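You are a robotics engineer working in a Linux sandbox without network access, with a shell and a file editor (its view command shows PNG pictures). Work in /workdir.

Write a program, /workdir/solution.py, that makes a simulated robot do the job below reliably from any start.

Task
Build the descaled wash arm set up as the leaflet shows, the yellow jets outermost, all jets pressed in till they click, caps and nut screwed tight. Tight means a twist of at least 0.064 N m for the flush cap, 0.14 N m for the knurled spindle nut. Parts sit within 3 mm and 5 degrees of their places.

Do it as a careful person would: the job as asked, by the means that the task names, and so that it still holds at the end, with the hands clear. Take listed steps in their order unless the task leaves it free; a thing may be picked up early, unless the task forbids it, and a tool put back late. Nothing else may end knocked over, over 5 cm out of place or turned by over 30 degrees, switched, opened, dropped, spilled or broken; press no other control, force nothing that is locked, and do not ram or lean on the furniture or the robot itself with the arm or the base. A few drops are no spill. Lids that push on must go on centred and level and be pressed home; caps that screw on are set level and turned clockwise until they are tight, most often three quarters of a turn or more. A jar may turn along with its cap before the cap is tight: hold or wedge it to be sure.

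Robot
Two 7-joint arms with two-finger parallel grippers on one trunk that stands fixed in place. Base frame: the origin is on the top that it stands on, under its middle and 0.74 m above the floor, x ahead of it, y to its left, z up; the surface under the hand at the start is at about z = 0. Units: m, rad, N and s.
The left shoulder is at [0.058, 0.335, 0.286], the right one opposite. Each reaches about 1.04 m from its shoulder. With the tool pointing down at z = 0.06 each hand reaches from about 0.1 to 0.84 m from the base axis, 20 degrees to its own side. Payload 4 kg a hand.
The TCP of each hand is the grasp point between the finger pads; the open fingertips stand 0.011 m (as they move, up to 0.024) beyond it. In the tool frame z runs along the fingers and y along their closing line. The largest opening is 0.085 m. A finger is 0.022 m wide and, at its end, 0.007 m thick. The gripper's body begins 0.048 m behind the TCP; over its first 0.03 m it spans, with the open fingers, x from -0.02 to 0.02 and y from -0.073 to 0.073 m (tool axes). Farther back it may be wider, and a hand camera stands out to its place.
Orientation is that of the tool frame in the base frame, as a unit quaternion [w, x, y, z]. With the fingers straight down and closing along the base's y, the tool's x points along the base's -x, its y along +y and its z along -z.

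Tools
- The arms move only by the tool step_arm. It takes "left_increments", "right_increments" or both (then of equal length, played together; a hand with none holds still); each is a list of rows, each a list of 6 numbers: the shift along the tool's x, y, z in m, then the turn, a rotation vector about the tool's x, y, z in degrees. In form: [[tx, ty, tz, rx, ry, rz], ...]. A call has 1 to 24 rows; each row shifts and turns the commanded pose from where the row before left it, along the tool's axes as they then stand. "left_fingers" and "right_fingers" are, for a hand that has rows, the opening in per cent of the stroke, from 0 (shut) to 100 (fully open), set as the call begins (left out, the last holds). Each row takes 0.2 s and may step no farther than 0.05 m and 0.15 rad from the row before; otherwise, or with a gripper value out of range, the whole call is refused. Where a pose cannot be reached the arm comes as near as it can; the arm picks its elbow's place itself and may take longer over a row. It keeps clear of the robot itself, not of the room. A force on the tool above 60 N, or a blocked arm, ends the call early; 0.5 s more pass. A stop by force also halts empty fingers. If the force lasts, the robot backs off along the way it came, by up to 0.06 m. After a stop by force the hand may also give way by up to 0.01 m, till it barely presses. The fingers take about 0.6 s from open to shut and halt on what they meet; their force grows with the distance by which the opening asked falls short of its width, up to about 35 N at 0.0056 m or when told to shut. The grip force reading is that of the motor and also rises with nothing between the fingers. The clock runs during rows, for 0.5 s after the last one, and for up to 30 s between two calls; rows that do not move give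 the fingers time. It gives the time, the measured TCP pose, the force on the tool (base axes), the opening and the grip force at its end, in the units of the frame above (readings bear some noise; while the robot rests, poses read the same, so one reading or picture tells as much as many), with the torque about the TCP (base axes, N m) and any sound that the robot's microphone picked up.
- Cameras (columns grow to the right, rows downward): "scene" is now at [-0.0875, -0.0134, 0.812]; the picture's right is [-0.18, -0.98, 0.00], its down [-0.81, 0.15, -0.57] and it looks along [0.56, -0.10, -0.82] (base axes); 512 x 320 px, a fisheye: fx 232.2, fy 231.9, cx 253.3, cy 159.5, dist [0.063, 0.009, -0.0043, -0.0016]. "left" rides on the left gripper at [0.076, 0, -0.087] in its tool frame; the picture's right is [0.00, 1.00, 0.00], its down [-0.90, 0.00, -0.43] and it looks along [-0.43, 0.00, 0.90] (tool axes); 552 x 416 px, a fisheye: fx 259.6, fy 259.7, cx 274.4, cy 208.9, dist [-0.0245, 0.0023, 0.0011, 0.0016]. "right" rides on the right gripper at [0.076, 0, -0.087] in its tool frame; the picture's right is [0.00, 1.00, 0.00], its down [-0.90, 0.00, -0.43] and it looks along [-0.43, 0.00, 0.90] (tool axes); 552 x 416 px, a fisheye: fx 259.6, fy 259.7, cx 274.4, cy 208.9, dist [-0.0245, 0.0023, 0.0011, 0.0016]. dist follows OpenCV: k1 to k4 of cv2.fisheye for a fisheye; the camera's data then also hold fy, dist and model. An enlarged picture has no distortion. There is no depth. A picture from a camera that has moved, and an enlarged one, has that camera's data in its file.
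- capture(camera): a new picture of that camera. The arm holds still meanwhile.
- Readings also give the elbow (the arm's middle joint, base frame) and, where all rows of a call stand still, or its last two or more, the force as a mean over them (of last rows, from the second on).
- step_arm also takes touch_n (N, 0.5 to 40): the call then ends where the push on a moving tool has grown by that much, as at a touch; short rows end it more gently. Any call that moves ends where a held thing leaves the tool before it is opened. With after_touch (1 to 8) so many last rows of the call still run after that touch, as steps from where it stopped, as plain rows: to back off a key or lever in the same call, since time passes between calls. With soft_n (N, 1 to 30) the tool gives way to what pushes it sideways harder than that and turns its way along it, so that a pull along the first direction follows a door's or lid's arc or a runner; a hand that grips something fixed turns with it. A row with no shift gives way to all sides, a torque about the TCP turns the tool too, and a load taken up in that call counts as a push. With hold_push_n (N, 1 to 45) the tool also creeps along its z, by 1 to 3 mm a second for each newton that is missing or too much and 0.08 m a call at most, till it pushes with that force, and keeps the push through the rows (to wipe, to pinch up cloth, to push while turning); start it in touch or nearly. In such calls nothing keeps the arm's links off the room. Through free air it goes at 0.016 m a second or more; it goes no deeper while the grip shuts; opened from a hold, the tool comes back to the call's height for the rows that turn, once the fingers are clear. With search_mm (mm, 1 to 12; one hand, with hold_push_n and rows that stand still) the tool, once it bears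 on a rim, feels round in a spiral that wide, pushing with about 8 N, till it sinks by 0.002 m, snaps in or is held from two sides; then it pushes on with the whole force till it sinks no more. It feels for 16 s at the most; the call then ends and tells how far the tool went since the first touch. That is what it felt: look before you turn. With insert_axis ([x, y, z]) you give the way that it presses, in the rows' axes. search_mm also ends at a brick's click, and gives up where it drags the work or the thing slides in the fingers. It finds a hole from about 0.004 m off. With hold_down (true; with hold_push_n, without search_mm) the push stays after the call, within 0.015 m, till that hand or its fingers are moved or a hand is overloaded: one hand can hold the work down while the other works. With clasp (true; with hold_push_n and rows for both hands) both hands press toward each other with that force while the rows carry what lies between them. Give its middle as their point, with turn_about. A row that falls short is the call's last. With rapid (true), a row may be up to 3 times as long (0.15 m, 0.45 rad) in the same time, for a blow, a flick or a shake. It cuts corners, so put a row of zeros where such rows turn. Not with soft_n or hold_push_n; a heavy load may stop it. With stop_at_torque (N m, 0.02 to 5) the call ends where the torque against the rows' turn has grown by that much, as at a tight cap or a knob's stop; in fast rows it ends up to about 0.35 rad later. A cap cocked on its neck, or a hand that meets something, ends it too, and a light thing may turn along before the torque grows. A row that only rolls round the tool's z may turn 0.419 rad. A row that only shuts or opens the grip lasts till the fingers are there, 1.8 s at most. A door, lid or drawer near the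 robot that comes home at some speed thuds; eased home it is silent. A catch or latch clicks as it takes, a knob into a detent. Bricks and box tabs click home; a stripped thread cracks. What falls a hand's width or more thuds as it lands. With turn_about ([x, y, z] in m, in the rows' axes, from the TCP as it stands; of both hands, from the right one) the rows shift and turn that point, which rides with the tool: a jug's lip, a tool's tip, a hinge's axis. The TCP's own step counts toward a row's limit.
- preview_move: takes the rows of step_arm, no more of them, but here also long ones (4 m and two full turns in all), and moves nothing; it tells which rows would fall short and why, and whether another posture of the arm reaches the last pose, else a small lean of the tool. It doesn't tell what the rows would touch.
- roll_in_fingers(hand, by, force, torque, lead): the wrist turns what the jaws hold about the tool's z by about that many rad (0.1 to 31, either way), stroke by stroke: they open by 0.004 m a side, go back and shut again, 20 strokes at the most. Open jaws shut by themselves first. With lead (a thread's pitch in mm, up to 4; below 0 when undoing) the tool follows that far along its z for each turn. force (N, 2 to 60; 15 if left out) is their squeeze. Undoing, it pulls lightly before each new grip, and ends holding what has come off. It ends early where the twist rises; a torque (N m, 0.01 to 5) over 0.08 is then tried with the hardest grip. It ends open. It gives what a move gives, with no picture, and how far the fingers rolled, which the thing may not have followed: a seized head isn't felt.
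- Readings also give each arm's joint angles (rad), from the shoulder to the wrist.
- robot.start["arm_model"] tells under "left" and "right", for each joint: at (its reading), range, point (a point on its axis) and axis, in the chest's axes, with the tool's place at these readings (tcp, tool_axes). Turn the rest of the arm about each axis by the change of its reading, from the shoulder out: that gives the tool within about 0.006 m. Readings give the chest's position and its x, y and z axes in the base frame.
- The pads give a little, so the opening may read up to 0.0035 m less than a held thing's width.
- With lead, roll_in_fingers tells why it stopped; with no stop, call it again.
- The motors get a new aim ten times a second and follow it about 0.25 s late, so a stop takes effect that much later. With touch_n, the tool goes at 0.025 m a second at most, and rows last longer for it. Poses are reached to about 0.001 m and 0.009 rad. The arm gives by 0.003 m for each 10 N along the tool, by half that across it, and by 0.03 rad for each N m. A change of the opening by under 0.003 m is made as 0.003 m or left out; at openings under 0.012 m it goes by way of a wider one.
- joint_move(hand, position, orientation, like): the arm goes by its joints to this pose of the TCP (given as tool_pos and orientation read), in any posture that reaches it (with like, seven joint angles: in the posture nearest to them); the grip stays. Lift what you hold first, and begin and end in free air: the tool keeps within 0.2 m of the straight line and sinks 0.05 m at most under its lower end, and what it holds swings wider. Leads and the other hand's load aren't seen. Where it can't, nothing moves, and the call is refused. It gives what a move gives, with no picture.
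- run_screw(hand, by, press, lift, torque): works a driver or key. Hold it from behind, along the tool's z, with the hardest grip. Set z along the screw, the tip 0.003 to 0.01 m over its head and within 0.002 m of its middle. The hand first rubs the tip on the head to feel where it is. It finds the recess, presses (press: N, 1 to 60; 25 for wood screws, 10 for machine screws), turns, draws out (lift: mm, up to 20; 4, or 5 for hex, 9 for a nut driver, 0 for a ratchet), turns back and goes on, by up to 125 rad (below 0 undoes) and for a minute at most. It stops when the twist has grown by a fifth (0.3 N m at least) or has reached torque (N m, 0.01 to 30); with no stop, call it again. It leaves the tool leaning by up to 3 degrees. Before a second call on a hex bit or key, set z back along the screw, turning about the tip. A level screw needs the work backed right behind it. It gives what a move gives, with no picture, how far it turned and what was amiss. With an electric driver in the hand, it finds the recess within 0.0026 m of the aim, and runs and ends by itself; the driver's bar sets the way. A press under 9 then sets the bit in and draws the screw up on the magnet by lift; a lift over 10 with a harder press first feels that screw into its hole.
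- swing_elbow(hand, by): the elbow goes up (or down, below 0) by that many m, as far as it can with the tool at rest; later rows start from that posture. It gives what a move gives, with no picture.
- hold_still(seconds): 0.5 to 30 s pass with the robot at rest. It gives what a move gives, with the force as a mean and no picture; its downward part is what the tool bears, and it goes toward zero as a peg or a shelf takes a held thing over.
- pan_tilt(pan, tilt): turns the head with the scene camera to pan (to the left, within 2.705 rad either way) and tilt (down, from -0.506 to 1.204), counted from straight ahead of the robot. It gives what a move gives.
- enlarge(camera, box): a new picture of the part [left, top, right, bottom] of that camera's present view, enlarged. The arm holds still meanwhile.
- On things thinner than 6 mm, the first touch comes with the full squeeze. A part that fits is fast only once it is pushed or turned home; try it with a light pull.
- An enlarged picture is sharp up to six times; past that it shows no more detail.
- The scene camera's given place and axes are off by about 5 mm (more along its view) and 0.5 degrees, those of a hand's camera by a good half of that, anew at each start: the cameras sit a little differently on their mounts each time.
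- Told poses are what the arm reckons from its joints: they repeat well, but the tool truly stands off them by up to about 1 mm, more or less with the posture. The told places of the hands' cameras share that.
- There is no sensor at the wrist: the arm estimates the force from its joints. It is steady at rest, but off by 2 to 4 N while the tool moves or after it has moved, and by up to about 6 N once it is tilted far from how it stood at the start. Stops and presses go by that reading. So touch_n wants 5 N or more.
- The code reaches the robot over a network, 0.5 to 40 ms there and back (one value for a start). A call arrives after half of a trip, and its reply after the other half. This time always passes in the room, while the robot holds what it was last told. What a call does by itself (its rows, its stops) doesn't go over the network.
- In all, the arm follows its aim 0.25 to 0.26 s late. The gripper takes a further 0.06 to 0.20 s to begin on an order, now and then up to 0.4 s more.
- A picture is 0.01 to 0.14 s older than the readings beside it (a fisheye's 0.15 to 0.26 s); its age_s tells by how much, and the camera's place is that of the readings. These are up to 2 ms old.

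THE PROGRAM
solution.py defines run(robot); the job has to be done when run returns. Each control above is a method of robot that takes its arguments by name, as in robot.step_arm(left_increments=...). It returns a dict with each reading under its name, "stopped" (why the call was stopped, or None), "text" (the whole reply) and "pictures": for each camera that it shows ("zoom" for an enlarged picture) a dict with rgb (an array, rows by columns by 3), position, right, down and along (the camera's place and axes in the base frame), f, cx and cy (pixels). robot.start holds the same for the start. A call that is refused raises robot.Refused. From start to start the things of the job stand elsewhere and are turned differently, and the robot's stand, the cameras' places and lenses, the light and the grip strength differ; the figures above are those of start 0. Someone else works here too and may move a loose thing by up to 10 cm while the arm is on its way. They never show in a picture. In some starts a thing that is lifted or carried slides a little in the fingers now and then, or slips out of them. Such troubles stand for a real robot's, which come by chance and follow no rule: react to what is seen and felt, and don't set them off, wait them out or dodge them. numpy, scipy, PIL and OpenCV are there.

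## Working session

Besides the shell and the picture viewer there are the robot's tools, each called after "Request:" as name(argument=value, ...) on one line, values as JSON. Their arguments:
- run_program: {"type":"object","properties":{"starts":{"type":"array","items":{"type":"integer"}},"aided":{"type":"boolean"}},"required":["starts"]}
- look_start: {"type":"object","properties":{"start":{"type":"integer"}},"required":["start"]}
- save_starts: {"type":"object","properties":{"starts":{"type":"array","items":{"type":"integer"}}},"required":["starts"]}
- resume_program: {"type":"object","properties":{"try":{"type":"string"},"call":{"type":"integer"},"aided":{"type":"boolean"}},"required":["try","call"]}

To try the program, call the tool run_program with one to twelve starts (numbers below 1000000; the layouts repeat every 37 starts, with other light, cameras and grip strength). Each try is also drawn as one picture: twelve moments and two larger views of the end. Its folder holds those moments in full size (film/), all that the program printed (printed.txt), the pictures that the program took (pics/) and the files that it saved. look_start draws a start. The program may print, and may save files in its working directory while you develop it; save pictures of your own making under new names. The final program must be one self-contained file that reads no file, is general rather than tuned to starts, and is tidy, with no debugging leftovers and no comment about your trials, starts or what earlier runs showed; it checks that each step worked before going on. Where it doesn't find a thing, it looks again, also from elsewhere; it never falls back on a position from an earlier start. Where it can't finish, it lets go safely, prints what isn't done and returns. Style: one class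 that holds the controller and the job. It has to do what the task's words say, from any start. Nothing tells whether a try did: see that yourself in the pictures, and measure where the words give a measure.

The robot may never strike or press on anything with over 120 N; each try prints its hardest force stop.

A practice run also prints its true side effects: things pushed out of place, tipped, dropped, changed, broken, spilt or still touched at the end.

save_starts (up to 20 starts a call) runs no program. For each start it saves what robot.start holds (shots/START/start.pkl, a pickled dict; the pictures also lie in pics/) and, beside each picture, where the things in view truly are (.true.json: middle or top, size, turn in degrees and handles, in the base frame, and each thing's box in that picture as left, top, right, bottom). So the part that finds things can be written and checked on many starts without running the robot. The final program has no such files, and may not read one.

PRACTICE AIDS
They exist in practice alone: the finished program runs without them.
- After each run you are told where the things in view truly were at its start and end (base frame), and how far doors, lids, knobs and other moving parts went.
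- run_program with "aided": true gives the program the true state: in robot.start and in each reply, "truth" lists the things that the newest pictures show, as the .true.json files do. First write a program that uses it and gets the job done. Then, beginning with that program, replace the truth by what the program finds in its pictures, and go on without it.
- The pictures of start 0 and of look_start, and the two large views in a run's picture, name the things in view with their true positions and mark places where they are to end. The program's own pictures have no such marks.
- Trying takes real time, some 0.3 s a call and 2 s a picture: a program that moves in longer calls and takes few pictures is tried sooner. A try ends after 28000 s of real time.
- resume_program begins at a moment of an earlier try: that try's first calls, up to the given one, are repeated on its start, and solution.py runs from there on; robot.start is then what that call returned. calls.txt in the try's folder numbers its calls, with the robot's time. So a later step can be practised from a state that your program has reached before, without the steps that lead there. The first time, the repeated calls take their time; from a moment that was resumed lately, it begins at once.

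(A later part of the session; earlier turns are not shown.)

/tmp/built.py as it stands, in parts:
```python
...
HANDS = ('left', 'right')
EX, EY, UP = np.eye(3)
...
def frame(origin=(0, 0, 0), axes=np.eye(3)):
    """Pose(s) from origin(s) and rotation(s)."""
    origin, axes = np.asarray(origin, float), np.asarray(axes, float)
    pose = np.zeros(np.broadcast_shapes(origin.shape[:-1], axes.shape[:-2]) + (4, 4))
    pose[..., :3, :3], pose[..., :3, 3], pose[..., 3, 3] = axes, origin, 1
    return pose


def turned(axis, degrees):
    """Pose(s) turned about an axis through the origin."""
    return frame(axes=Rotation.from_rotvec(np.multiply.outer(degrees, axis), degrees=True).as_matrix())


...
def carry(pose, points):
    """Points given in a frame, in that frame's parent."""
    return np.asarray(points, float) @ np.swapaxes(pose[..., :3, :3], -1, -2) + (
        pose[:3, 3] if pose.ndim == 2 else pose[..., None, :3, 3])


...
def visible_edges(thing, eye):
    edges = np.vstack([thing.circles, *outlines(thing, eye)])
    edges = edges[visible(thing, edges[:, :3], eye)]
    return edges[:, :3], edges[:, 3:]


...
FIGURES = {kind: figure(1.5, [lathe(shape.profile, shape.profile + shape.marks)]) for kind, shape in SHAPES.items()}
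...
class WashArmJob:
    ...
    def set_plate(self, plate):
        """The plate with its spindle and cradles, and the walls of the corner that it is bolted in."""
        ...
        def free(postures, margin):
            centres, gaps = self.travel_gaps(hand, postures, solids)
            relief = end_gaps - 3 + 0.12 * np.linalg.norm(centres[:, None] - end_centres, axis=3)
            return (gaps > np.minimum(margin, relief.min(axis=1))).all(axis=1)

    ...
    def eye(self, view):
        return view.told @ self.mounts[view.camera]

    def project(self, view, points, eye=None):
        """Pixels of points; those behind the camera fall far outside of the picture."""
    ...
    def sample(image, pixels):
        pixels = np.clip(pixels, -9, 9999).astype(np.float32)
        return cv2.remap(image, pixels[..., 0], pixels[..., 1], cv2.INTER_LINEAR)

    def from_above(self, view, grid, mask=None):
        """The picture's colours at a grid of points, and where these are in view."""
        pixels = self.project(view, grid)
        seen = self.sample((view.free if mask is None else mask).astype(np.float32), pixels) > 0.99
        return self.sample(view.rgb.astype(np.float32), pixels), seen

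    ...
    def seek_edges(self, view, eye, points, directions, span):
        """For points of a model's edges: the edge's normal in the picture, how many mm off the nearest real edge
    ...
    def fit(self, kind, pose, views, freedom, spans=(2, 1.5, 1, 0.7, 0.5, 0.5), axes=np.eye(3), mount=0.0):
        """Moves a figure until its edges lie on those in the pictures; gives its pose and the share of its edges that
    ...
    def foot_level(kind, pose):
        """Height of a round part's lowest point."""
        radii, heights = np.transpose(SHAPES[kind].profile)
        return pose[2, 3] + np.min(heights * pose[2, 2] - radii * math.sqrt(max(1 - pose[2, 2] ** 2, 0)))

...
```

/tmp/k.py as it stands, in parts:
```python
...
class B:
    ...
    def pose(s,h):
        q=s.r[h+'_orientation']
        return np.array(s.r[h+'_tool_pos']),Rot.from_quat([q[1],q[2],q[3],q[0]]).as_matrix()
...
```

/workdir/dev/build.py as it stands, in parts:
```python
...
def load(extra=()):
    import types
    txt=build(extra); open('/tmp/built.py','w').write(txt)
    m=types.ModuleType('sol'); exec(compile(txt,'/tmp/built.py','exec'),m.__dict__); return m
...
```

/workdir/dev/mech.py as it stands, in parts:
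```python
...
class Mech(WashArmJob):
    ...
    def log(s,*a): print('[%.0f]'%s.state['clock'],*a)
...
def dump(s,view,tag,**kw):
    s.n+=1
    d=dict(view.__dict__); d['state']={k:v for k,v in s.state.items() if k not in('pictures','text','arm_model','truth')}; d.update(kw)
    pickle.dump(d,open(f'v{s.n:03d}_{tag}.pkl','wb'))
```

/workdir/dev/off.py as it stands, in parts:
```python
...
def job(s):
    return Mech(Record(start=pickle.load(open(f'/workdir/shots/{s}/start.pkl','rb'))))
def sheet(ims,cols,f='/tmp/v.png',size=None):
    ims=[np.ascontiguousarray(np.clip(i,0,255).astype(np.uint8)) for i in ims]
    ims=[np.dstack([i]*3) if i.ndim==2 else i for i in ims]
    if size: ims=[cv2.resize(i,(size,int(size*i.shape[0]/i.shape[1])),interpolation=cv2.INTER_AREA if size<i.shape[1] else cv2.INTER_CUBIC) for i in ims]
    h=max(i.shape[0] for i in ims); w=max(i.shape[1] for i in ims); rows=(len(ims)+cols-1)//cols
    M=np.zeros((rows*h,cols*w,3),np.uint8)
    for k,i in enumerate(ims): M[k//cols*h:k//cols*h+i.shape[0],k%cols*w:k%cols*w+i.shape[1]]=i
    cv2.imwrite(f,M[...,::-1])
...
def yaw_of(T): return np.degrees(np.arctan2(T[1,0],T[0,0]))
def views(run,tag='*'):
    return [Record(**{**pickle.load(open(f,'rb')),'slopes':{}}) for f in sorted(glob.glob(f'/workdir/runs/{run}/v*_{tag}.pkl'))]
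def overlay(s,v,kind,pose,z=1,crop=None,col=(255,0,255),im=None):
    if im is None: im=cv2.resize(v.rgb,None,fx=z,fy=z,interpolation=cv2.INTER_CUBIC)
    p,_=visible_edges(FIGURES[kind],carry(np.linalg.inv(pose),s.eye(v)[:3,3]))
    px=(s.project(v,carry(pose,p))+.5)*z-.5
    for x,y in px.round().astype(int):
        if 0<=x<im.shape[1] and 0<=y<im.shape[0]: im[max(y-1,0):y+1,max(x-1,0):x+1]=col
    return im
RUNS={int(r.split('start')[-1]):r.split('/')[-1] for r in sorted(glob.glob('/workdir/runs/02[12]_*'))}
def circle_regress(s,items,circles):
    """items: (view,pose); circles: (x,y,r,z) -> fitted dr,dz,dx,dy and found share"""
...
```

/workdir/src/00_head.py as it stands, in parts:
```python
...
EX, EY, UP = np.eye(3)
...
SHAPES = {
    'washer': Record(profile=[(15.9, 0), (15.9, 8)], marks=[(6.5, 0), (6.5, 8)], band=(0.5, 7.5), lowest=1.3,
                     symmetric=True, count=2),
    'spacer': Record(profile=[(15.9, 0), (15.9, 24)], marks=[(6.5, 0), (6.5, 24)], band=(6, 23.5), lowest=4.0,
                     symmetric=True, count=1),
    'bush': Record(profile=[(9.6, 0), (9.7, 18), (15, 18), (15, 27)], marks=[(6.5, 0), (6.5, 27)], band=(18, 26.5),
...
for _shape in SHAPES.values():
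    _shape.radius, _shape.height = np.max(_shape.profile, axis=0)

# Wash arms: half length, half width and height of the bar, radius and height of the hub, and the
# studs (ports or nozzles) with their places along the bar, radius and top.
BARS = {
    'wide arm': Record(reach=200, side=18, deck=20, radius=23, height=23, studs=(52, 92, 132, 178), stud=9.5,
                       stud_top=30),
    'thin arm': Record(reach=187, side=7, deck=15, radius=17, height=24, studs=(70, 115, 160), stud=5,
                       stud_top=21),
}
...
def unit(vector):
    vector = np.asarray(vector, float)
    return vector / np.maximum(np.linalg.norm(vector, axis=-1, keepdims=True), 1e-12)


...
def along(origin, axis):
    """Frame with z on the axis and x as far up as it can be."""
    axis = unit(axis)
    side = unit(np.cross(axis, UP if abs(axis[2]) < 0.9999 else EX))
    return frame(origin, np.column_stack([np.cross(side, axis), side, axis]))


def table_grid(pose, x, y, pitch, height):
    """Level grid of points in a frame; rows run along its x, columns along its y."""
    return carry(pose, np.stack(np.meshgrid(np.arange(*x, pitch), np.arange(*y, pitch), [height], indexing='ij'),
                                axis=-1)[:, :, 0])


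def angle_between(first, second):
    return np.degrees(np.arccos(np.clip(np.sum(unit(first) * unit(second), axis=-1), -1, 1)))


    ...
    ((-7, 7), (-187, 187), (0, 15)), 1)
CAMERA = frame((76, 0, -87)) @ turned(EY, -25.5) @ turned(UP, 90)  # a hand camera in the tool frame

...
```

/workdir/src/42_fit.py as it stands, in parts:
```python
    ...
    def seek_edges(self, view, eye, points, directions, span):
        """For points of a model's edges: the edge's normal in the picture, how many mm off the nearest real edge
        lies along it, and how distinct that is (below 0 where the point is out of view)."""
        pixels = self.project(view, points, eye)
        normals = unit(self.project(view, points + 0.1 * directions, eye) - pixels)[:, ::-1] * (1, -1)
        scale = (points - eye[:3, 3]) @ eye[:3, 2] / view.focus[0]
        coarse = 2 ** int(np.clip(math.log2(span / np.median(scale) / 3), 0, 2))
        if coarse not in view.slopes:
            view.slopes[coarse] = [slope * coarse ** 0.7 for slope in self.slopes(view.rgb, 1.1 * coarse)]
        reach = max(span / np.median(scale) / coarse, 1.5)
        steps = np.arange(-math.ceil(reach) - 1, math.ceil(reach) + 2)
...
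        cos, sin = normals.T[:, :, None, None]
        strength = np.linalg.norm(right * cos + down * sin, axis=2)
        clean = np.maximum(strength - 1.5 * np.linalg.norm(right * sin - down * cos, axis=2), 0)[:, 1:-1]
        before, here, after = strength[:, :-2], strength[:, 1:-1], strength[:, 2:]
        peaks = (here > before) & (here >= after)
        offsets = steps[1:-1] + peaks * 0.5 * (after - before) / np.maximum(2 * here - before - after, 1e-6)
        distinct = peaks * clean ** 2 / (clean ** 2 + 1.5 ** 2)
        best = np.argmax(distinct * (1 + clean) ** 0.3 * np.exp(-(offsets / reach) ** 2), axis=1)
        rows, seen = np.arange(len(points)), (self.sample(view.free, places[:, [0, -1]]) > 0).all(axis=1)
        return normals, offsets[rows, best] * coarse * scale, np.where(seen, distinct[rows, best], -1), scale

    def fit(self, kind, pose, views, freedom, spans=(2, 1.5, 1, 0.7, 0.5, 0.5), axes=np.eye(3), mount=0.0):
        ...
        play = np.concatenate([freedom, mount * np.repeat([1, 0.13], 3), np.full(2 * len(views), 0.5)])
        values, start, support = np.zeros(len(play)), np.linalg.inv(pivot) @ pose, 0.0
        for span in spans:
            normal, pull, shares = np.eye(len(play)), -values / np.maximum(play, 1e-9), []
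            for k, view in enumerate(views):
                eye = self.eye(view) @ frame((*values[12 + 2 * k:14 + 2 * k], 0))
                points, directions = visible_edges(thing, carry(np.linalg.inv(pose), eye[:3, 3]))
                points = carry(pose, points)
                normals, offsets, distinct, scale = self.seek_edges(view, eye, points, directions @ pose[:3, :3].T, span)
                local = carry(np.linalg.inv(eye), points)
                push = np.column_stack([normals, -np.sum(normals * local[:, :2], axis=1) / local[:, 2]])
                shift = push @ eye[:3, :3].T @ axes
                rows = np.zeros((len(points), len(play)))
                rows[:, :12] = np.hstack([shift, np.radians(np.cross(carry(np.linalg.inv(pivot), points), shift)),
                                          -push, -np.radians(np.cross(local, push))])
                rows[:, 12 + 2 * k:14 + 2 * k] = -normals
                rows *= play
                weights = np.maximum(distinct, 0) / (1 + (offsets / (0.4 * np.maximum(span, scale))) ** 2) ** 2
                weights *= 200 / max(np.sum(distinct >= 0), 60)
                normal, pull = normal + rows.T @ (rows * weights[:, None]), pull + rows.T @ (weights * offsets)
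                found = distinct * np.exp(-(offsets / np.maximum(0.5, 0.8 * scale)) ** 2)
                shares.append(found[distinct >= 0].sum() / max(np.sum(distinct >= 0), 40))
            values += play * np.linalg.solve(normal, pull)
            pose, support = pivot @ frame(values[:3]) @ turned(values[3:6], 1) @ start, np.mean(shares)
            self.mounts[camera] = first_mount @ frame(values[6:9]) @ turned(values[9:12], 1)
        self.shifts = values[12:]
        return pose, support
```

```bash
cd /workdir && cat > /tmp/b.py <<'E'
from off import *
ims=[]
st,h=1,'left'
s=job(st); vs=views(RUNS[st],'calib'); P0=vs[0].plate
mine=[v for v in vs if v.camera==h]; print(P0[:3,3],yaw_of(P0))
sp=np.geomspace(14,0.6,24)
for k in (1,2,4,7,10,14,18,24):
    s.mounts[h]=np.eye(4)
    P,sc=s.fit('plate',P0,mine,(6,6,0.5,0,0,2),sp[:k],mount=3)
    M=s.mounts[h]
    print('%.1f'%sp[k-1],P[:3,3],'%.2f'%yaw_of(P),'%.2f'%sc,M[:3,3],Rotation.from_matrix(M[:3,:3]).as_rotvec(degrees=True),s.shifts)
    if k in(10,): ims+=[overlay(s,v,'plate',P,1) for v in mine]
sheet(ims,3)
E
./pp /tmp/b.py
```

```text
[258. -20.   0.] 0.0
14.0 [259.04 -20.03   0.12] -0.14 0.13 [0.5  2.21 3.13] [ 0.12 -0.26  0.14] [ 0.12  0.17 -0.24 -0.04 -0.03 -0.36  0.09 -0.18  0.08  0.47]
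12.2 [259.31 -20.05   0.19] -0.34 0.25 [0.89 1.85 2.77] [-0.06 -0.41  0.31] [ 0.29  0.34 -0.41 -0.22 -0.33 -0.1  -0.02 -0.18  0.5   0.21]
9.3 [259.7  -20.21   0.28] -0.40 0.25 [1.3  1.05 2.43] [-0.27 -0.54  0.32] [ 0.18  0.48 -0.29 -0.34 -0.02 -0.17 -0.25  0.03  0.42  0.04]
6.2 [259.71 -20.06   0.2 ] -0.39 0.32 [1.74 0.76 1.67] [-0.33 -0.62  0.34] [ 0.2   0.51 -0.06 -0.38 -0.   -0.45 -0.26  0.27  0.17  0.07]
4.1 [259.23 -19.84  -0.07] -0.38 0.47 [2.02 1.4  1.06] [-0.17 -0.62  0.37] [ 0.09  0.4   0.34 -0.11 -0.23 -0.43 -0.27 -0.01  0.12  0.2 ]
2.4 [259.06 -19.74  -0.15] -0.41 0.59 [2.28 1.48 0.71] [-0.17 -0.66  0.43] [ 0.07  0.26  0.57  0.12 -0.28 -0.48 -0.37 -0.04  0.07  0.17]
1.4 [259.06 -19.86  -0.09] -0.38 0.59 [2.01 1.77 0.42] [-0.14 -0.62  0.41] [-0.07  0.26  0.51  0.48 -0.16 -0.47 -0.35 -0.16  0.11 -0.06]
0.6 [259.02 -19.88  -0.06] -0.32 0.58 [1.78 1.86 0.33] [-0.12 -0.58  0.36] [-0.07  0.3   0.36  0.35 -0.13 -0.35 -0.22 -0.18  0.11 -0.07]
```

View /tmp/v.png

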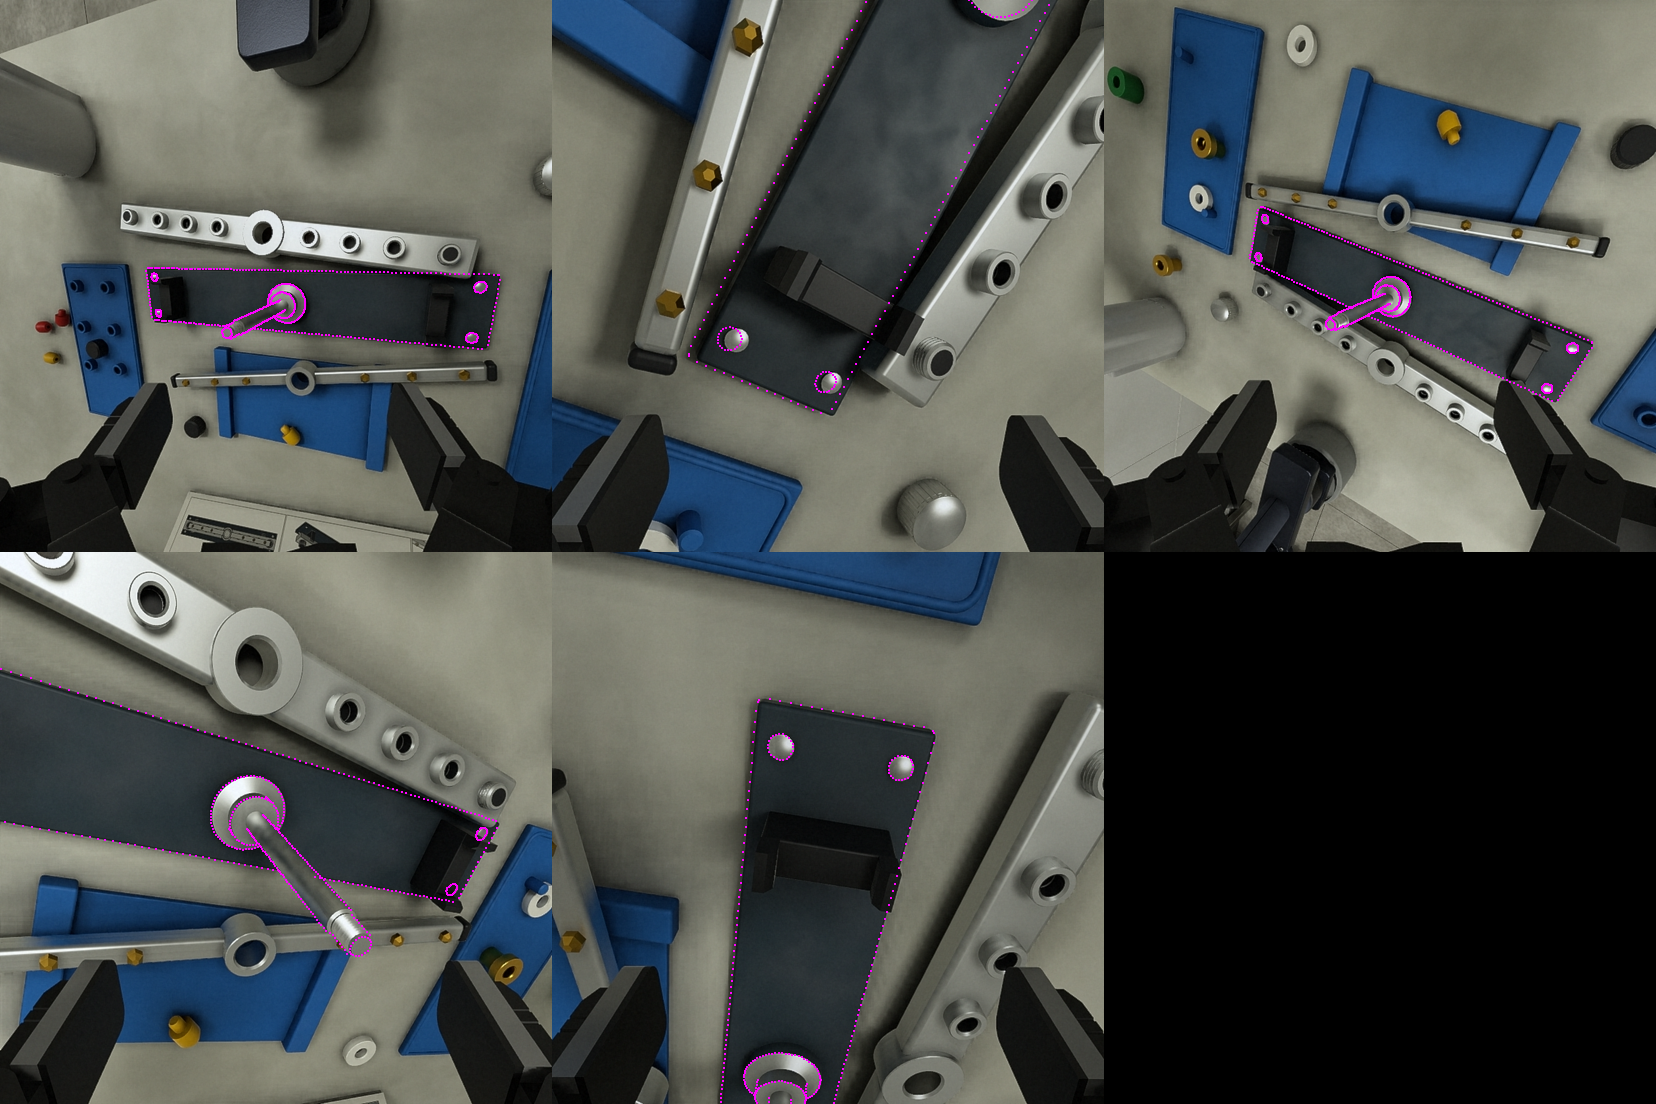

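```bash
cd /workdir && cat > /tmp/b.py <<'E'
from off import *
for st in (1,14,21,5):
    print(st,[round(v.free.mean(),2) for v in views(RUNS[st],'calib')])
st,h=1,'left'
s=job(st); vs=views(RUNS[st],'calib'); P,M=pickle.load(open('dev/cal.pkl','rb'))[1,'left']; s.mounts[h]=M
v=vs[1]; eye=s.eye(v)
p,d=visible_edges(FIGURES['plate'],carry(np.linalg.inv(P),eye[:3,3]))
n,o,di,sc=s.seek_edges(v,eye,carry(P,p),d@P[:3,:3].T,4)
print(len(p),(di>=0).sum(),np.median(sc),sc[di>=0].mean()); print(np.column_stack([p,o,di])[di>=0][::8])
E
./pp /tmp/b.py
```

```text
1 [np.float64(0.82), np.float64(0.94), np.float64(0.83), np.float64(0.93), np.float64(0.94), np.float64(0.81), np.float64(0.94), np.float64(0.83), np.float64(0.93), np.float64(0.94)]
14 [np.float64(0.88), np.float64(0.94), np.float64(0.89), np.float64(0.93), np.float64(0.94), np.float64(0.88), np.float64(0.97), np.float64(0.88), np.float64(0.93), np.float64(0.93)]
21 [np.float64(0.86), np.float64(0.94), np.float64(0.85), np.float64(0.93), np.float64(0.93), np.float64(0.81), np.float64(0.94), np.float64(0.84), np.float64(0.91), np.float64(0.92)]
5 [np.float64(0.82), np.float64(0.94), np.float64(0.79), np.float64(0.93), np.float64(0.94), np.float64(0.82), np.float64(0.93), np.float64(0.81), np.float64(0.89), np.float64(0.93)]
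584 166 0.38846134733190885 0.43461502248615685
[[ -4.63  21.51  18.     0.4    1.  ]
 [-17.12  13.82  18.    -1.14   1.  ]
 [-21.75 189.35  11.7   -0.83   0.8 ]
 [-28.85 184.33  11.7   -1.63   1.  ]
 [-20.66 181.42  11.7   -1.79   0.34]
 [ 25.   189.8   11.7   -1.62   0.55]
 [ 19.51 183.05  11.7   -1.79   1.  ]
 [ 28.19 182.45  11.7    1.89   0.99]
 [-34.77  20.     8.93   2.07   0.97]
 [-34.77  52.     8.93   1.4    0.99]
 [-34.77  84.     8.93   1.55   1.  ]
 [-34.77 116.     8.93   1.18   0.99]
 [-34.77 148.     8.93  -1.29   0.99]
 [-34.77 180.     8.93  -5.62   0.  ]
 [-18.56 199.95   8.43   0.5    1.  ]
 [ 14.44 199.95   8.43   0.78   0.99]
 [ 34.97  56.     1.64  -1.52   1.  ]
 [ 34.97  88.     1.64  -1.6    1.  ]
 [ 34.97 120.     1.64  -1.5    1.  ]
 [ 34.97 152.     1.64  -1.21   0.99]
 [ 34.97 184.     1.64  -1.3    0.99]]
```

```bash
cd /workdir && python3 - <<'E'
p='src/42_fit.py'; t=open(p).read()
t=t.replace("distinct = peaks * clean ** 2 / (clean ** 2 + 1.5 ** 2)","distinct = peaks * clean ** 2 / (clean ** 2 + TUNE.floor ** 2)")
t=t.replace("best = np.argmax(distinct * (1 + clean) ** 0.3 * np.exp(-(offsets / reach) ** 2), axis=1)","merit = distinct * (1 + clean) ** TUNE.pick\n        best = np.argmax(merit * np.exp(-(offsets / reach) ** 2), axis=1)")
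t=t.replace("np.where(seen, distinct[rows, best], -1), scale","np.where(seen, clean[rows, best] * peaks[rows, best], -1), scale")
t=t.replace("normals, offsets, distinct, scale = self.seek_edges(view, eye, points, directions @ pose[:3, :3].T, span)","normals, offsets, contrast, scale = self.seek_edges(view, eye, points, directions @ pose[:3, :3].T, span)\n                distinct = np.where(contrast < 0, -1, contrast ** 2 / (contrast ** 2 + TUNE.floor ** 2))")
t=t.replace("weights = np.maximum(distinct, 0) / (1 + (offsets / (0.4 * np.maximum(span, scale))) ** 2) ** 2","weights = np.maximum(distinct, 0) * (np.abs(contrast) / 8) ** TUNE.power / (1 + (offsets / (TUNE.width * np.maximum(span, scale))) ** 2) ** 2")
t=t.replace("weights *= 200 /","weights *= TUNE.weight /")
open(p,'w').write(t)
open('dev/mech.py','a').write("TUNE=Record(floor=1.5,pick=0.3,power=0.0,width=0.4,weight=200)\n")
E
cat > /tmp/b.py <<'E'
from off import *
import itertools
data=[(job(st),views(r,'calib')) for st,r in RUNS.items()]
sp=np.geomspace(12,0.6,20)
for pick,power,width in [(.3,0,.4),(.3,0,.8),(.6,0,.6),(.6,.5,.4),(.6,.5,.8),(1,.5,.6),(1,1,.8)][int(sys.argv[1])::2]:
    TUNE.pick,TUNE.power,TUNE.width=pick,power,width; out=[]; rng=np.random.default_rng(1)
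    for s,vs in data:
        for h in HANDS:
          for rep in range(2):
            s.mounts[h]=np.eye(4); P0=vs[0].plate@frame((*rng.normal(0,2*rep,2),0))@turned(UP,rng.normal(0,.7*rep))
            P,sc=s.fit('plate',P0,[v for v in vs if v.camera==h],(6,6,0.5,0,0,2),sp,mount=3)
            out.append((sc,(yaw_of(P)+22.5)%45-22.5))
    out=np.array(out); print(pick,power,width,np.sort(out[:,0])[:8],out[:,0].mean().round(3),np.sort(np.abs(out[:,1]))[-6:])
E
./pp /tmp/b.py 0 & ./pp /tmp/b.py 1; wait
```

```text
0.3 0 0.8 [0.62 0.63 0.67 0.67 0.68 0.68 0.68 0.68] 0.721 [0.11 0.12 0.14 0.14 0.3  0.41]
0.6 0.5 0.4 [0.57 0.59 0.59 0.59 0.59 0.63 0.63 0.63] 0.709 [0.12 0.16 0.34 0.34 0.38 0.39]
1 0.5 0.6 [0.63 0.63 0.67 0.67 0.68 0.68 0.68 0.68] 0.721 [0.13 0.13 0.15 0.15 0.41 0.41]
```

```bash
cd /workdir && cat > src/42_fit.py <<'E'

    # ---- Fitting figures to the edges in pictures

    @staticmethod
    def slopes(colours, blur):
        """Colour gradients along the columns and the rows."""
        smooth = cv2.GaussianBlur(colours.astype(np.float32), (0, 0), blur)
        return [cv2.Sobel(smooth, -1, *order, scale=1 / 8) for order in ((1, 0), (0, 1))]

    def seek_edges(self, view, eye, points, directions, span):
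        """For points of a figure's edges: the edge's normal in the picture, how many mm off along it a real edge
        lies, how distinct that is (-1 where the point is out of view), and the size of a pixel there."""
        pixels = self.project(view, points, eye)
        normals = unit(self.project(view, points + 0.1 * directions, eye) - pixels)[:, ::-1] * (1, -1)
        scale = np.maximum((points - eye[:3, 3]) @ eye[:3, 2], 1) / view.focus[0]
        coarse = 2 ** int(np.clip(math.log2(span / np.median(scale) / 3), 0, 2))
        if coarse not in view.slopes:
            view.slopes[coarse] = [slope * coarse ** 0.7 for slope in self.slopes(view.rgb, 1.1 * coarse)]
        reach = np.clip(span / np.median(scale) / coarse, 1.5, 30)
        steps = np.arange(-math.ceil(reach) - 1, math.ceil(reach) + 2)
        places = pixels[:, None] + normals[:, None] * steps[:, None] * coarse
        right, down = (self.sample(slope, places) for slope in view.slopes[coarse])
        cos, sin = normals.T[:, :, None, None]
        strength = np.linalg.norm(right * cos + down * sin, axis=2)
        clean = np.maximum(strength - 1.5 * np.linalg.norm(right * sin - down * cos, axis=2), 0)[:, 1:-1]
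        before, here, after = strength[:, :-2], strength[:, 1:-1], strength[:, 2:]
        peaks = (here > before) & (here >= after)
        offsets = steps[1:-1] + peaks * 0.5 * (after - before) / np.maximum(2 * here - before - after, 1e-6)
        distinct = peaks * clean ** 2 / (clean ** 2 + TUNE.floor ** 2)
        best = np.arange(len(points)), np.argmax(
            distinct * (1 + clean) ** TUNE.pick * np.exp(-(offsets / reach) ** 2), axis=1)
        seen = (self.sample(view.free, places[:, [0, -1]]) > 0).all(axis=1)
        return normals, offsets[best] * coarse * scale, np.where(seen, distinct[best], -1), scale

    def fit(self, kind, pose, views, freedom, span=2.0, axes=np.eye(3), mount=0.0):
        """Moves a figure until its edges lie on those in the pictures. Gives its pose, the share of its edges that
        are found, and the camera's mount. freedom: how far the pose may be off along and about the axes, in mm and
        degrees; span: how far off edges are sought at first; mount: how far the camera may sit off its place."""
        thing, pivot = FIGURES[kind], frame(carry(pose, 10 * UP), axes)
        play = np.concatenate([freedom, mount * np.array([0.5, 0.5, 1, 0.08, 0.08, 0.08]), [0.5, 0.5] * len(views)])
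        values, start, moved = np.zeros(len(play)), np.linalg.inv(pivot) @ pose, np.eye(4)
        for span in np.geomspace(span, 0.5, 3 + round(4 * math.log(span / 0.5))):
            normal, pull, shares = np.eye(len(play)), -values / np.maximum(play, 1e-9), []
            for k, view in enumerate(views):
                own = slice(12 + 2 * k, 14 + 2 * k)
                eye = self.eye(view) @ moved @ frame((*values[own], 0))
                points, directions = visible_edges(thing, carry(np.linalg.inv(pose), eye[:3, 3]))
                points = carry(pose, points)
                normals, offsets, distinct, scale = self.seek_edges(view, eye, points, directions @ pose[:3, :3].T, span)
                local = carry(np.linalg.inv(eye), points)
                push = np.column_stack([normals, -np.sum(normals * local[:, :2], axis=1) / local[:, 2]])
                shift, rows = push @ eye[:3, :3].T @ axes, np.zeros((len(points), len(play)))
                rows[:, :12] = np.hstack([shift, np.radians(np.cross(carry(np.linalg.inv(pivot), points), shift)),
                                          -push, -np.radians(np.cross(local, push))])
                rows[:, own] = -normals
                rows *= play
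                distinct = np.maximum(distinct, 0) / max(np.sum(distinct >= 0), 40)
                weights = TUNE.weight * distinct / (1 + (offsets / (TUNE.width * np.maximum(span, scale))) ** 2) ** 2
                normal, pull = normal + rows.T @ (rows * weights[:, None]), pull + rows.T @ (weights * offsets)
                shares.append(distinct @ np.exp(-(offsets / np.maximum(0.5, 0.8 * scale)) ** 2))
            values += play * np.linalg.solve(normal, pull)
            pose = pivot @ frame(values[:3]) @ turned(values[3:6], 1) @ start
            moved = frame(values[6:9]) @ turned(values[9:12], 1)
        return Record(kind=kind, pose=pose, support=np.mean(shares), mount=self.mounts[views[0].camera] @ moved,
                      shifts=values[12:])

    # ---- Recognising round parts

    @staticmethod
    def likeness(kind, colours):
        """How well colours suit a kind of thing, from 0 to 1."""
        red, green, blue = np.moveaxis(colours, -1, 0) / (colours.max(axis=-1) + 12)
        hues = {'red': (red - np.maximum(green, blue) - 0.3) / 0.15, 'blue': (blue - red - 0.3) / 0.15,
                'yellow': np.minimum(np.minimum(red, green) - blue - 0.28, red - green + 0.1) / 0.12,
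                'green': (green - np.maximum(red, blue) - 0.14) / 0.12}
        if kind in HUES:
            return np.clip(hues[HUES[kind]], 0, 1)
        shade = {'cap': (125 - colours.max(axis=-1)) / 60, 'washer': (colours.min(axis=-1) - 60) / 40,
                 'nut': (colours.max(axis=-1) - 40) / 40}[kind]
        if kind == 'nut':
            hues['blue'] = np.minimum(hues['blue'], 0.5)
        return np.clip(np.minimum(shade, 1 - np.max(list(hues.values()), axis=0)), 0, 1)

    def edge_field(self, colours, seen, floor):
        """Direction of the edges as a complex number of twice their normal's angle, as large as they are distinct."""
        right, down = self.slopes(colours, 0.8)
        slope = down + 1j * right
        parts = np.dstack([(slope ** 2).sum(axis=2).real, (slope ** 2).sum(axis=2).imag, (abs(slope) ** 2).sum(axis=2)])
        real, imaginary, size = cv2.GaussianBlur(parts, (0, 0), 0.6).transpose(2, 0, 1)
        size += 0.25 * cv2.dilate(size, np.ones((5, 5), np.uint8))
        return (real + 1j * imaginary) / (size + floor ** 2) * cv2.erode(seen.astype(np.uint8), np.ones((5, 5), np.uint8))

    def guesses(self, kind, views, centre, reach, pitch):
        """The poses near a place in which a round part best explains the pictures, with their scores."""
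        shape, half, margin = SHAPES[kind], round((reach + 8) / pitch), round(26 / pitch)
        poses = TILTS[TILTS[:, 2, 2] > (-0.01 if shape.symmetric else -2)] @ frame(-shape.height / 2 * UP)
        sight = unit(self.eye(views[0])[:3, 3] - centre)
        steps = np.arange(-reach, reach + 0.1, pitch)
        shifts = np.array(list(itertools.product(steps, steps, np.arange(-12, 19, 1.5 * pitch))))
        shifts = shifts[:, :2] @ along(centre, sight)[:3, :2].T + shifts[:, 2:] * sight
        feet = np.array([self.foot_level(kind, pose) for pose in poses])[:, None] + centre[2] + shifts[:, 2]
        scores = -0.03 * np.maximum(-1 - feet, 0) - 0.006 * np.maximum(feet - 10, 0)
        for view in views:
            eye = self.eye(view)[:3, 3]
            plane, extent = along(centre, eye - centre), ((-half - margin - 0.25) * pitch, (half + margin + 0.3) * pitch)
            colours, seen = self.from_above(view, table_grid(plane, extent, extent, pitch / 2, 0))
            colours = cv2.resize(colours, None, fx=0.5, fy=0.5, interpolation=cv2.INTER_AREA)
            field, seen = self.edge_field(colours, seen[::2, ::2], TUNE.coarse), seen[::2, ::2]
            real, imaginary, hue = (np.lib.stride_tricks.sliding_window_view(layer.astype(np.float32), (2 * half + 1,) * 2)
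                                    for layer in (field.real, field.imag, np.where(seen, self.likeness(kind, colours), 0.5)))
            maps, flat = [], plane[:3, :2] / pitch
            for pose in poses:
                points, directions = visible_edges(FIGURES[kind], carry(np.linalg.inv(pose), eye - centre))
                cells = tuple((carry(pose, points[::2]) @ flat).round().astype(int).T + margin)
                runs = directions[::2] @ pose[:3, :3].T @ flat @ (pitch, 1j * pitch)
                wanted = -runs ** 2 / (abs(runs) + 1e-6) / (abs(runs).sum() + 10)
                core = tuple((carry(pose, shape.core) @ flat).round().astype(int).T + margin)
                maps.append(np.tensordot(wanted.real.astype(np.float32), real[cells], 1) + 0.6 * hue[core].mean(axis=0)
                            + np.tensordot(wanted.imag.astype(np.float32), imaginary[cells], 1) - 0.6)
            rows, columns = np.clip((shifts @ flat).round().astype(int) + half, 0, 2 * half).T
            scores += np.array(maps)[:, rows, columns] / len(views)
        best, found = scores.max(axis=1), []
        while len(found) < 4 and best.max() > -1:
            k = np.argmax(best)
            found.append((best[k], frame(centre + shifts[np.argmax(scores[k])]) @ poses[k]))
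            best[angle_between(poses[:, :3, 2], poses[k, :3, 2]) < 22] = -1
        return found
E
python3 - <<'E'
p='/workdir/src/00_head.py'; t=open(p).read()
t=t.replace("""    _shape.radius, _shape.height = np.max(_shape.profile, axis=0)
""","""    _shape.radius, _shape.height = np.max(_shape.profile, axis=0)
    _shape.core = np.array([(0.75 * math.cos(turn) * np.interp(z, *np.transpose(_shape.profile)[::-1]),
                             0.75 * math.sin(turn) * np.interp(z, *np.transpose(_shape.profile)[::-1]), z)
                            for z in np.linspace(2, _shape.height - 2, 4) for turn in np.arange(8) * math.pi / 4])
HUES = {'red jet': 'red', 'yellow jet': 'yellow', 'bush': 'yellow', 'spacer': 'green', 'board': 'blue'}
""")
t=t.replace("CAMERA = frame(","""TILTS = np.array([turned(UP, yaw) @ turned(EY, tilt) for tilt in range(0, 181, 15) for yaw in np.linspace(
    0, 360, max(1, round(24 * math.sin(math.radians(tilt)))), endpoint=False)])
CAMERA = frame(""")
open(p,'w').write(t)
p='/workdir/dev/mech.py'; t=open(p).read()
t=t.replace("TUNE=Record(floor=1.5,pick=0.3,power=0.0,width=0.4,weight=200)","TUNE=Record(floor=1.5,pick=0.3,coarse=1.5,width=0.7,weight=200)")
open(p,'w').write(t)
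E
cat > dev/cal.py <<'E'
from off import *
cal={}
for st,r in RUNS.items():
    s=job(st); vs=views(r,'calib'); P0=vs[0].plate
    for h in HANDS:
        mine=[v for v in vs if v.camera==h]; t=time.time()
        fs=[s.fit('plate',P0@turned(UP,y),mine,(6,6,0.5,0,0,2),sp,mount=3) for y,sp in ((0,12),(-1,6),(1,6),(0,6))]
        f=max(fs,key=lambda f:f.support); P,M=f.pose,f.mount
        print(st,h,np.array([f.support for f in fs]),P[:3,3],'%.2f'%yaw_of(P),M[:3,3],Rotation.from_matrix(M[:3,:3]).as_rotvec(degrees=True),'sh %.2f'%f.shifts.std(),'%.1fs'%(time.time()-t))
        cal[st,h]=(P,M)
pickle.dump(cal,open('/workdir/dev/cal.pkl','wb'))
E
cat >> dev/off.py <<'E'
def cjob(st):
    s=job(st); cal=pickle.load(open('/workdir/dev/cal.pkl','rb'))
    for h in HANDS: s.mounts[h]=cal[st,h][1]
    P=cal[st,'right'][0].copy(); P[2,3]=0; s.set_plate(P)
    return s
def centre_of(kind,pose): return carry(pose,(0,0,SHAPES[kind].height/2))
E
cat > /tmp/c.py <<'E'
from off import *
res=[]
for st,r in list(RUNS.items())[int(sys.argv[1])::2]:
    s=cjob(st); vs=views(r,'part'); rng=np.random.default_rng(st)
    while vs:
        a,b=vs.pop(0),vs.pop(0)
        if a.kind in BARS: continue
        c=centre_of(a.kind,a.pose); t=time.time()
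        gs=s.guesses(a.kind,[a,b],c+rng.normal(0,2.5,3),9,0.8); t1=time.time()-t
        fs=[s.fit(a.kind,p,[a,b],(2,2,2,10,10,10),2) for _,p in gs]
        k=int(np.argmax([f.support for f in fs])); f=fs[k]
        tilt=angle_between(f.pose[:3,2],UP); tt=angle_between(a.pose[:3,2],UP)
        d=centre_of(a.kind,f.pose)-c
        res.append((st,a.number,a.kind,f.pose,f.support,d,tilt,tt))
        if np.abs(d).max()>1.5 or abs(tilt-tt)>3 or k: print(st,a.number,a.kind,np.array([g[0] for g in gs]),np.array([f.support for f in fs]),d,'tilt %.1f %.0f'%(tilt,tt),'%.2fs'%t1)
pickle.dump(res,open(f'/tmp/res{sys.argv[1]}.pkl','wb'))
E
cat > /tmp/d.py <<'E'
from off import *
res=sum([pickle.load(open(f'/tmp/res{k}.pkl','rb')) for k in (0,1)],[])
for k in SHAPES:
    m=[r for r in res if r[2]==k]
    d=np.array([r[5] for r in m]); print(k,len(m),'sup min %.2f med %.2f'%(min(r[4] for r in m),np.median([r[4] for r in m])),np.median(d,0),d.std(0),'tilt err',np.percentile([abs(r[6]-r[7]) for r in m],[50,90,100]))
E
./pp dev/cal.py; (./pp /tmp/c.py 0 > /tmp/o0 & ./pp /tmp/c.py 1 > /tmp/o1; wait); cat /tmp/o0 /tmp/o1; ./pp /tmp/d.py
```

```text
2 left [0.75 0.75 0.75 0.75] [259.98 -20.27   0.17] -0.03 [-0.49 -0.63  2.03] [-0.35  0.16  0.14] sh 0.14 0.8s
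2 right [0.74 0.74 0.74 0.74] [259.79 -19.47   0.17] -0.02 [-0.   -1.79  0.02] [ 0.14 -0.23 -0.08] sh 0.11 0.8s
4 left [0.75 0.74 0.74 0.74] [259.    79.24   0.03] -0.07 [-0.4   0.77  4.96] [ 0.07  0.11 -0.15] sh 0.15 0.8s
4 right [0.77 0.61 0.77 0.62] [260.27  79.5    0.12] -0.14 [ 2.46  0.24 -1.29] [-0.23  0.12 -0.34] sh 0.20 0.8s
1 left [0.68 0.67 0.68 0.68] [258.77 -20.06  -0.01] 0.10 [0.47 1.23 0.21] [-0.2  -0.36 -0.01] sh 0.15 0.8s
1 right [0.73 0.73 0.73 0.73] [260.48 -20.29   0.18] -0.03 [-0.3  -0.12  0.98] [-0.09  0.07 -0.1 ] sh 0.09 0.8s
14 left [0.74 0.38 0.38 0.38] [452.4  366.69   0.22] -44.93 [-2.93 -1.16 -0.12] [-0.29 -0.28  0.14] sh 0.19 0.8s
14 right [0.73 0.43 0.41 0.42] [452.96 367.76   0.13] -44.99 [1.66 1.75 3.55] [-0.08  0.38  0.06] sh 0.30 0.8s
20 left [0.75 0.75 0.75 0.75] [208.63  79.37   0.51] -0.14 [-1.19  0.73  3.08] [-0.3  -0.1  -0.16] sh 0.23 0.8s
20 right [0.71 0.71 0.71 0.71] [210.69  80.04  -0.  ] -0.03 [-0.4  0.2 -2.6] [-0.11 -0.06 -0.04] sh 0.11 0.8s
21 left [0.68 0.41 0.44 0.43] [ 259.87 -118.05   -0.11] 0.09 [ 1.18 -1.31 -9.6 ] [-0.11  0.03 -0.22] sh 0.15 0.8s
21 right [0.7  0.47 0.47 0.47] [ 259.47 -120.6     0.73] 0.01 [ 1.32 -1.09 -1.32] [-0.32  0.12  0.34] sh 0.30 0.8s
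22 left [0.72 0.48 0.48 0.48] [209.14 -20.41   0.14] -0.00 [2.44 0.04 1.52] [-0.03  0.29  0.1 ] sh 0.25 0.8s
22 right [0.68 0.55 0.55 0.55] [210.09 -19.76   0.44] 0.06 [-1.55 -1.92  5.18] [ 0.08 -0.14  0.16] sh 0.22 0.8s
24 left [0.76 0.76 0.76 0.76] [259.28  30.27   0.07] -0.01 [-0.79 -0.34 -2.16] [-0.09 -0.27 -0.14] sh 0.11 0.8s
24 right [0.75 0.75 0.75 0.75] [260.2   29.44   0.11] -0.09 [0.91 0.99 1.67] [-0.13  0.25 -0.14] sh 0.15 0.8s
3 left [0.74 0.31 0.45 0.31] [259.46 -20.37  -0.03] -0.01 [-1.11  1.83 -1.98] [-0.23  0.16  0.1 ] sh 0.18 0.8s
3 right [0.75 0.75 0.75 0.75] [260.52 -19.53   0.01] -0.09 [-0.99  0.89 -5.05] [-0.23 -0.15 -0.  ] sh 0.11 0.8s
5 left [0.63 0.55 0.55 0.55] [ 261.06 -119.62    0.05] -0.28 [-0.54  0.22  0.48] [-0.18 -0.37  0.32] sh 0.35 0.8s
5 right [0.71 0.6  0.71 0.71] [ 260.11 -119.31    0.09] -0.04 [-1.74 -1.69  4.26] [-0.08  0.   -0.17] sh 0.17 0.8s
7 left [0.71 0.71 0.71 0.71] [ 260.23 -121.22   -0.06] -0.00 [1.97 0.04 0.64] [-0.16 -0.05  0.03] sh 0.14 0.8s
7 right [0.74 0.74 0.74 0.74] [ 259.88 -119.07    0.09] 0.06 [-0.02  0.79  4.01] [-0.14 -0.24  0.09] sh 0.22 0.8s
9 left [0.67 0.43 0.53 0.45] [260.08 -20.82   0.16] 0.02 [ 0.85 -2.14  1.06] [-0.22  0.05 -0.07] sh 0.12 0.8s
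9 right [0.73 0.73 0.73 0.73] [260.02 -19.42   0.41] 0.06 [ 0.9  -0.53  2.54] [-0.2  -0.07  0.28] sh 0.18 0.8s
2 15 nut [0.33 0.3  0.27 0.26] [0.68 0.61 0.29 0.29] [-1.06  0.2  -1.48] tilt 162.4 18 0.20s
1 11 red jet [0.28 0.23 0.21 0.2 ] [0.66 0.66 0.27 0.22] [ 0.51 -0.99  0.28] tilt 90.1 90 0.22s
20 11 red jet [0.33 0.32 0.31 0.28] [0.4  0.34 0.69 0.32] [ 0.52 -0.03  0.33] tilt 89.2 90 0.24s
20 15 nut [0.38 0.37 0.36 0.35] [0.62 0.38 0.6  0.39] [ 1.07  0.39 -2.47] tilt 160.3 20 0.19s
22 6 spacer [0.48 0.4  0.38 0.3 ] [0.49 0.82 0.36 0.77] [ 0.16 -0.04  1.12] tilt 25.3 25 0.11s
22 15 nut [0.38 0.33 0.3  0.28] [0.62 0.68 0.27 0.28] [ 0.39 -0.78 -2.41] tilt 179.8 0 0.20s
3 15 nut [0.39 0.36 0.35 0.33] [0.69 0.49 0.37 0.38] [ 0.83 -0.18 -1.95] tilt 180.0 0 0.20s
7 11 red jet [0.36 0.25 0.25 0.25] [0.71 0.31 0.34 0.33] [ 0.78  1.52 -0.32] tilt 90.6 90 0.22s
7 4 bush [0.53 0.43 0.37 0.37] [0.85 0.51 0.53 0.55] [-0.99  1.69 -0.36] tilt 0.9 0 0.23s
7 15 nut [0.37 0.36 0.32 0.31] [0.71 0.63 0.32 0.33] [-0.48  1.84 -1.27] tilt 179.8 0 0.19s
4 5 bush [0.41 0.31 0.25 0.24] [0.8  0.45 0.33 0.79] [ 0.14  0.17 -1.66] tilt 0.8 0 0.22s
4 15 nut [0.37 0.34 0.34 0.34] [0.71 0.45 0.43 0.42] [ 0.46 -0.6  -2.56] tilt 179.6 0 0.20s
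14 15 nut [0.34 0.33 0.31 0.31] [0.69 0.33 0.61 0.29] [-0.16 -1.04 -2.75] tilt 180.0 0 0.19s
14 3 washer [0.61 0.54 0.53 0.5 ] [0.9  0.9  0.67 0.9 ] [-0.86 -0.54  0.29] tilt 0.5 0 0.10s
21 11 red jet [0.25 0.22 0.2  0.19] [0.69 0.27 0.25 0.3 ] [-1.04 -0.15  1.55] tilt 90.0 90 0.23s
21 9 red jet [0.3  0.26 0.24 0.22] [0.69 0.3  0.3  0.25] [-0.65 -0.83  1.82] tilt 89.7 90 0.22s
21 14 cap [0.39 0.33 0.31 0.3 ] [0.75 0.39 0.35 0.44] [0.25 0.08 2.01] tilt 0.8 0 0.20s
21 12 yellow jet [0.33 0.28 0.28 0.27] [0.67 0.37 0.38 0.3 ] [-0.66 -0.83  2.19] tilt 89.7 90 0.24s
21 15 nut [0.34 0.31 0.29 0.28] [0.31 0.24 0.5  0.3 ] [-1.7  -0.8   2.68] tilt 27.3 24 0.19s
24 15 nut [0.37 0.34 0.33 0.31] [0.68 0.52 0.27 0.33] [ 0.11 -0.68 -2.27] tilt 179.9 0 0.20s
24 5 bush [0.53 0.41 0.37 0.35] [0.77 0.46 0.43 0.31] [ 1.47 -0.5  -1.63] tilt 0.6 0 0.22s
5 7 yellow jet [0.28 0.27 0.24 0.23] [0.34 0.34 0.71 0.32] [-0.3   0.66 -0.08] tilt 89.6 90 0.22s
5 15 nut [0.39 0.38 0.35 0.34] [0.35 0.45 0.32 0.4 ] [-0.12  1.12  2.83] tilt 11.0 0 0.19s
5 4 bush [0.5  0.41 0.37 0.36] [0.75 0.51 0.47 0.5 ] [-0.58  0.72 -1.73] tilt 0.7 0 0.21s
9 15 nut [0.37 0.36 0.35 0.34] [0.7  0.42 0.64 0.41] [-0.48  0.56 -2.36] tilt 179.8 0 0.19s
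washer 24 sup min 0.79 med 0.90 [-0.01 -0.27  0.11] [0.53 0.67 0.33] tilt err [0.84 1.47 1.96]
spacer 12 sup min 0.82 med 0.86 [ 0.13 -0.05  0.19] [0.52 0.72 0.44] tilt err [0.58 0.77 0.91]
bush 24 sup min 0.64 med 0.80 [ 0.16  0.14 -1.07] [0.71 0.67 0.45] tilt err [0.72 0.93 1.09]
cap 24 sup min 0.67 med 0.79 [0.23 0.32 0.59] [0.41 0.71 0.43] tilt err [0.27 0.56 0.88]
nut 12 sup min 0.45 med 0.68 [-0.01 -0.1  -2.11] [0.76 0.83 1.94] tilt err [179.68 179.97 179.98]
red jet 48 sup min 0.64 med 0.69 [0.16 0.17 0.43] [0.44 0.69 0.5 ] tilt err [0.21 0.56 1.12]
yellow jet 24 sup min 0.61 med 0.70 [ 0.19 -0.07  0.48] [0.51 0.61 0.57] tilt err [0.27 0.42 0.66]
```

```bash
cd /workdir && cat > /tmp/b.py <<'E'
from off import *
import collections
items=collections.defaultdict(list); ims=[]
for st,r in RUNS.items():
    s=cjob(st); vs=views(r,'part')
    while vs:
        a,b=vs.pop(0),vs.pop(0)
        if a.kind in ('nut','cap','bush','washer','spacer') and abs(a.pose[2,2])>0.999:
            P=a.pose.copy(); P[2,3]=min([0,8,10,5,27],key=lambda z:abs(z-P[2,3]))+s.eye(a)[2,3]*0
            f=s.fit(a.kind,P,[a,b],(2,2,0.0,0,0,0),2)
            for k,v in enumerate((a,b)):
                v.slopes={}; v.eye=s.eye(v)@frame((*f.shifts[2*k:2*k+2],0)); items[a.kind].append((v,f.pose,a.kind))
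            if a.kind=='nut' and len(ims)<6: ims.append(overlay(s,a,'nut',f.pose,3)[480:1180,480:1180])
sheet(ims,3,size=600)
C={'nut':[(16,0),(16,18.5),(15.5,19.5),(12,22)],'cap':[(14,0),(14,16),(12,18)],'bush':[(9.6,0),(15,18),(15,27),(6.5,27)],'washer':[(15.9,0),(15.9,8),(6.5,8)],'spacer':[(15.9,0),(15.9,24),(6.5,24)]}
for k in C:
    print(k); circle_regress(s,items[k][:30],{str(c):[(0,0,*c)] for c in C[k]}); items[k]=None
E
./pp /tmp/b.py
```

```text
nut
   (16, 0) r 15.95 z 0.18 dx 0.00 dy 0.00 found 0.76 343
   (16, 18.5) r 16.03 z 18.56 dx 0.00 dy 0.00 found 0.85 720
   (15.5, 19.5) r 16.04 z 18.56 dx 0.00 dy 0.00 found 0.84 720
   (12, 22) r 12.31 z 22.45 dx 0.00 dy 0.00 found 0.17 720
cap
   (14, 0) r 14.22 z 0.67 dx 0.00 dy 0.00 found 0.82 574
   (14, 16) r 14.02 z 15.97 dx 0.00 dy 0.00 found 0.83 1192
   (12, 18) r 11.99 z 17.97 dx 0.00 dy 0.00 found 0.65 1195
bush
   (9.6, 0) r 9.52 z 0.22 dx 0.00 dy 0.00 found 0.86 383
   (15, 18) r 14.80 z 18.21 dx 0.00 dy 0.00 found 0.70 609
   (15, 27) r 14.96 z 26.93 dx 0.00 dy 0.00 found 0.86 1159
   (6.5, 27) r 6.71 z 25.72 dx 0.00 dy 0.00 found 0.81 1120
washer
   (15.9, 0) r 15.85 z 0.61 dx 0.00 dy 0.00 found 0.93 572
   (15.9, 8) r 15.91 z 8.04 dx 0.00 dy 0.00 found 0.91 1200
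   (6.5, 8) r 6.42 z 7.45 dx 0.00 dy 0.00 found 0.87 1200
spacer
   (15.9, 0) r 15.88 z 0.31 dx 0.00 dy 0.00 found 0.86 346
   (15.9, 24) r 15.95 z 24.02 dx 0.00 dy 0.00 found 0.88 720
   (6.5, 24) r 6.48 z 23.32 dx 0.00 dy 0.00 found 0.87 720
```

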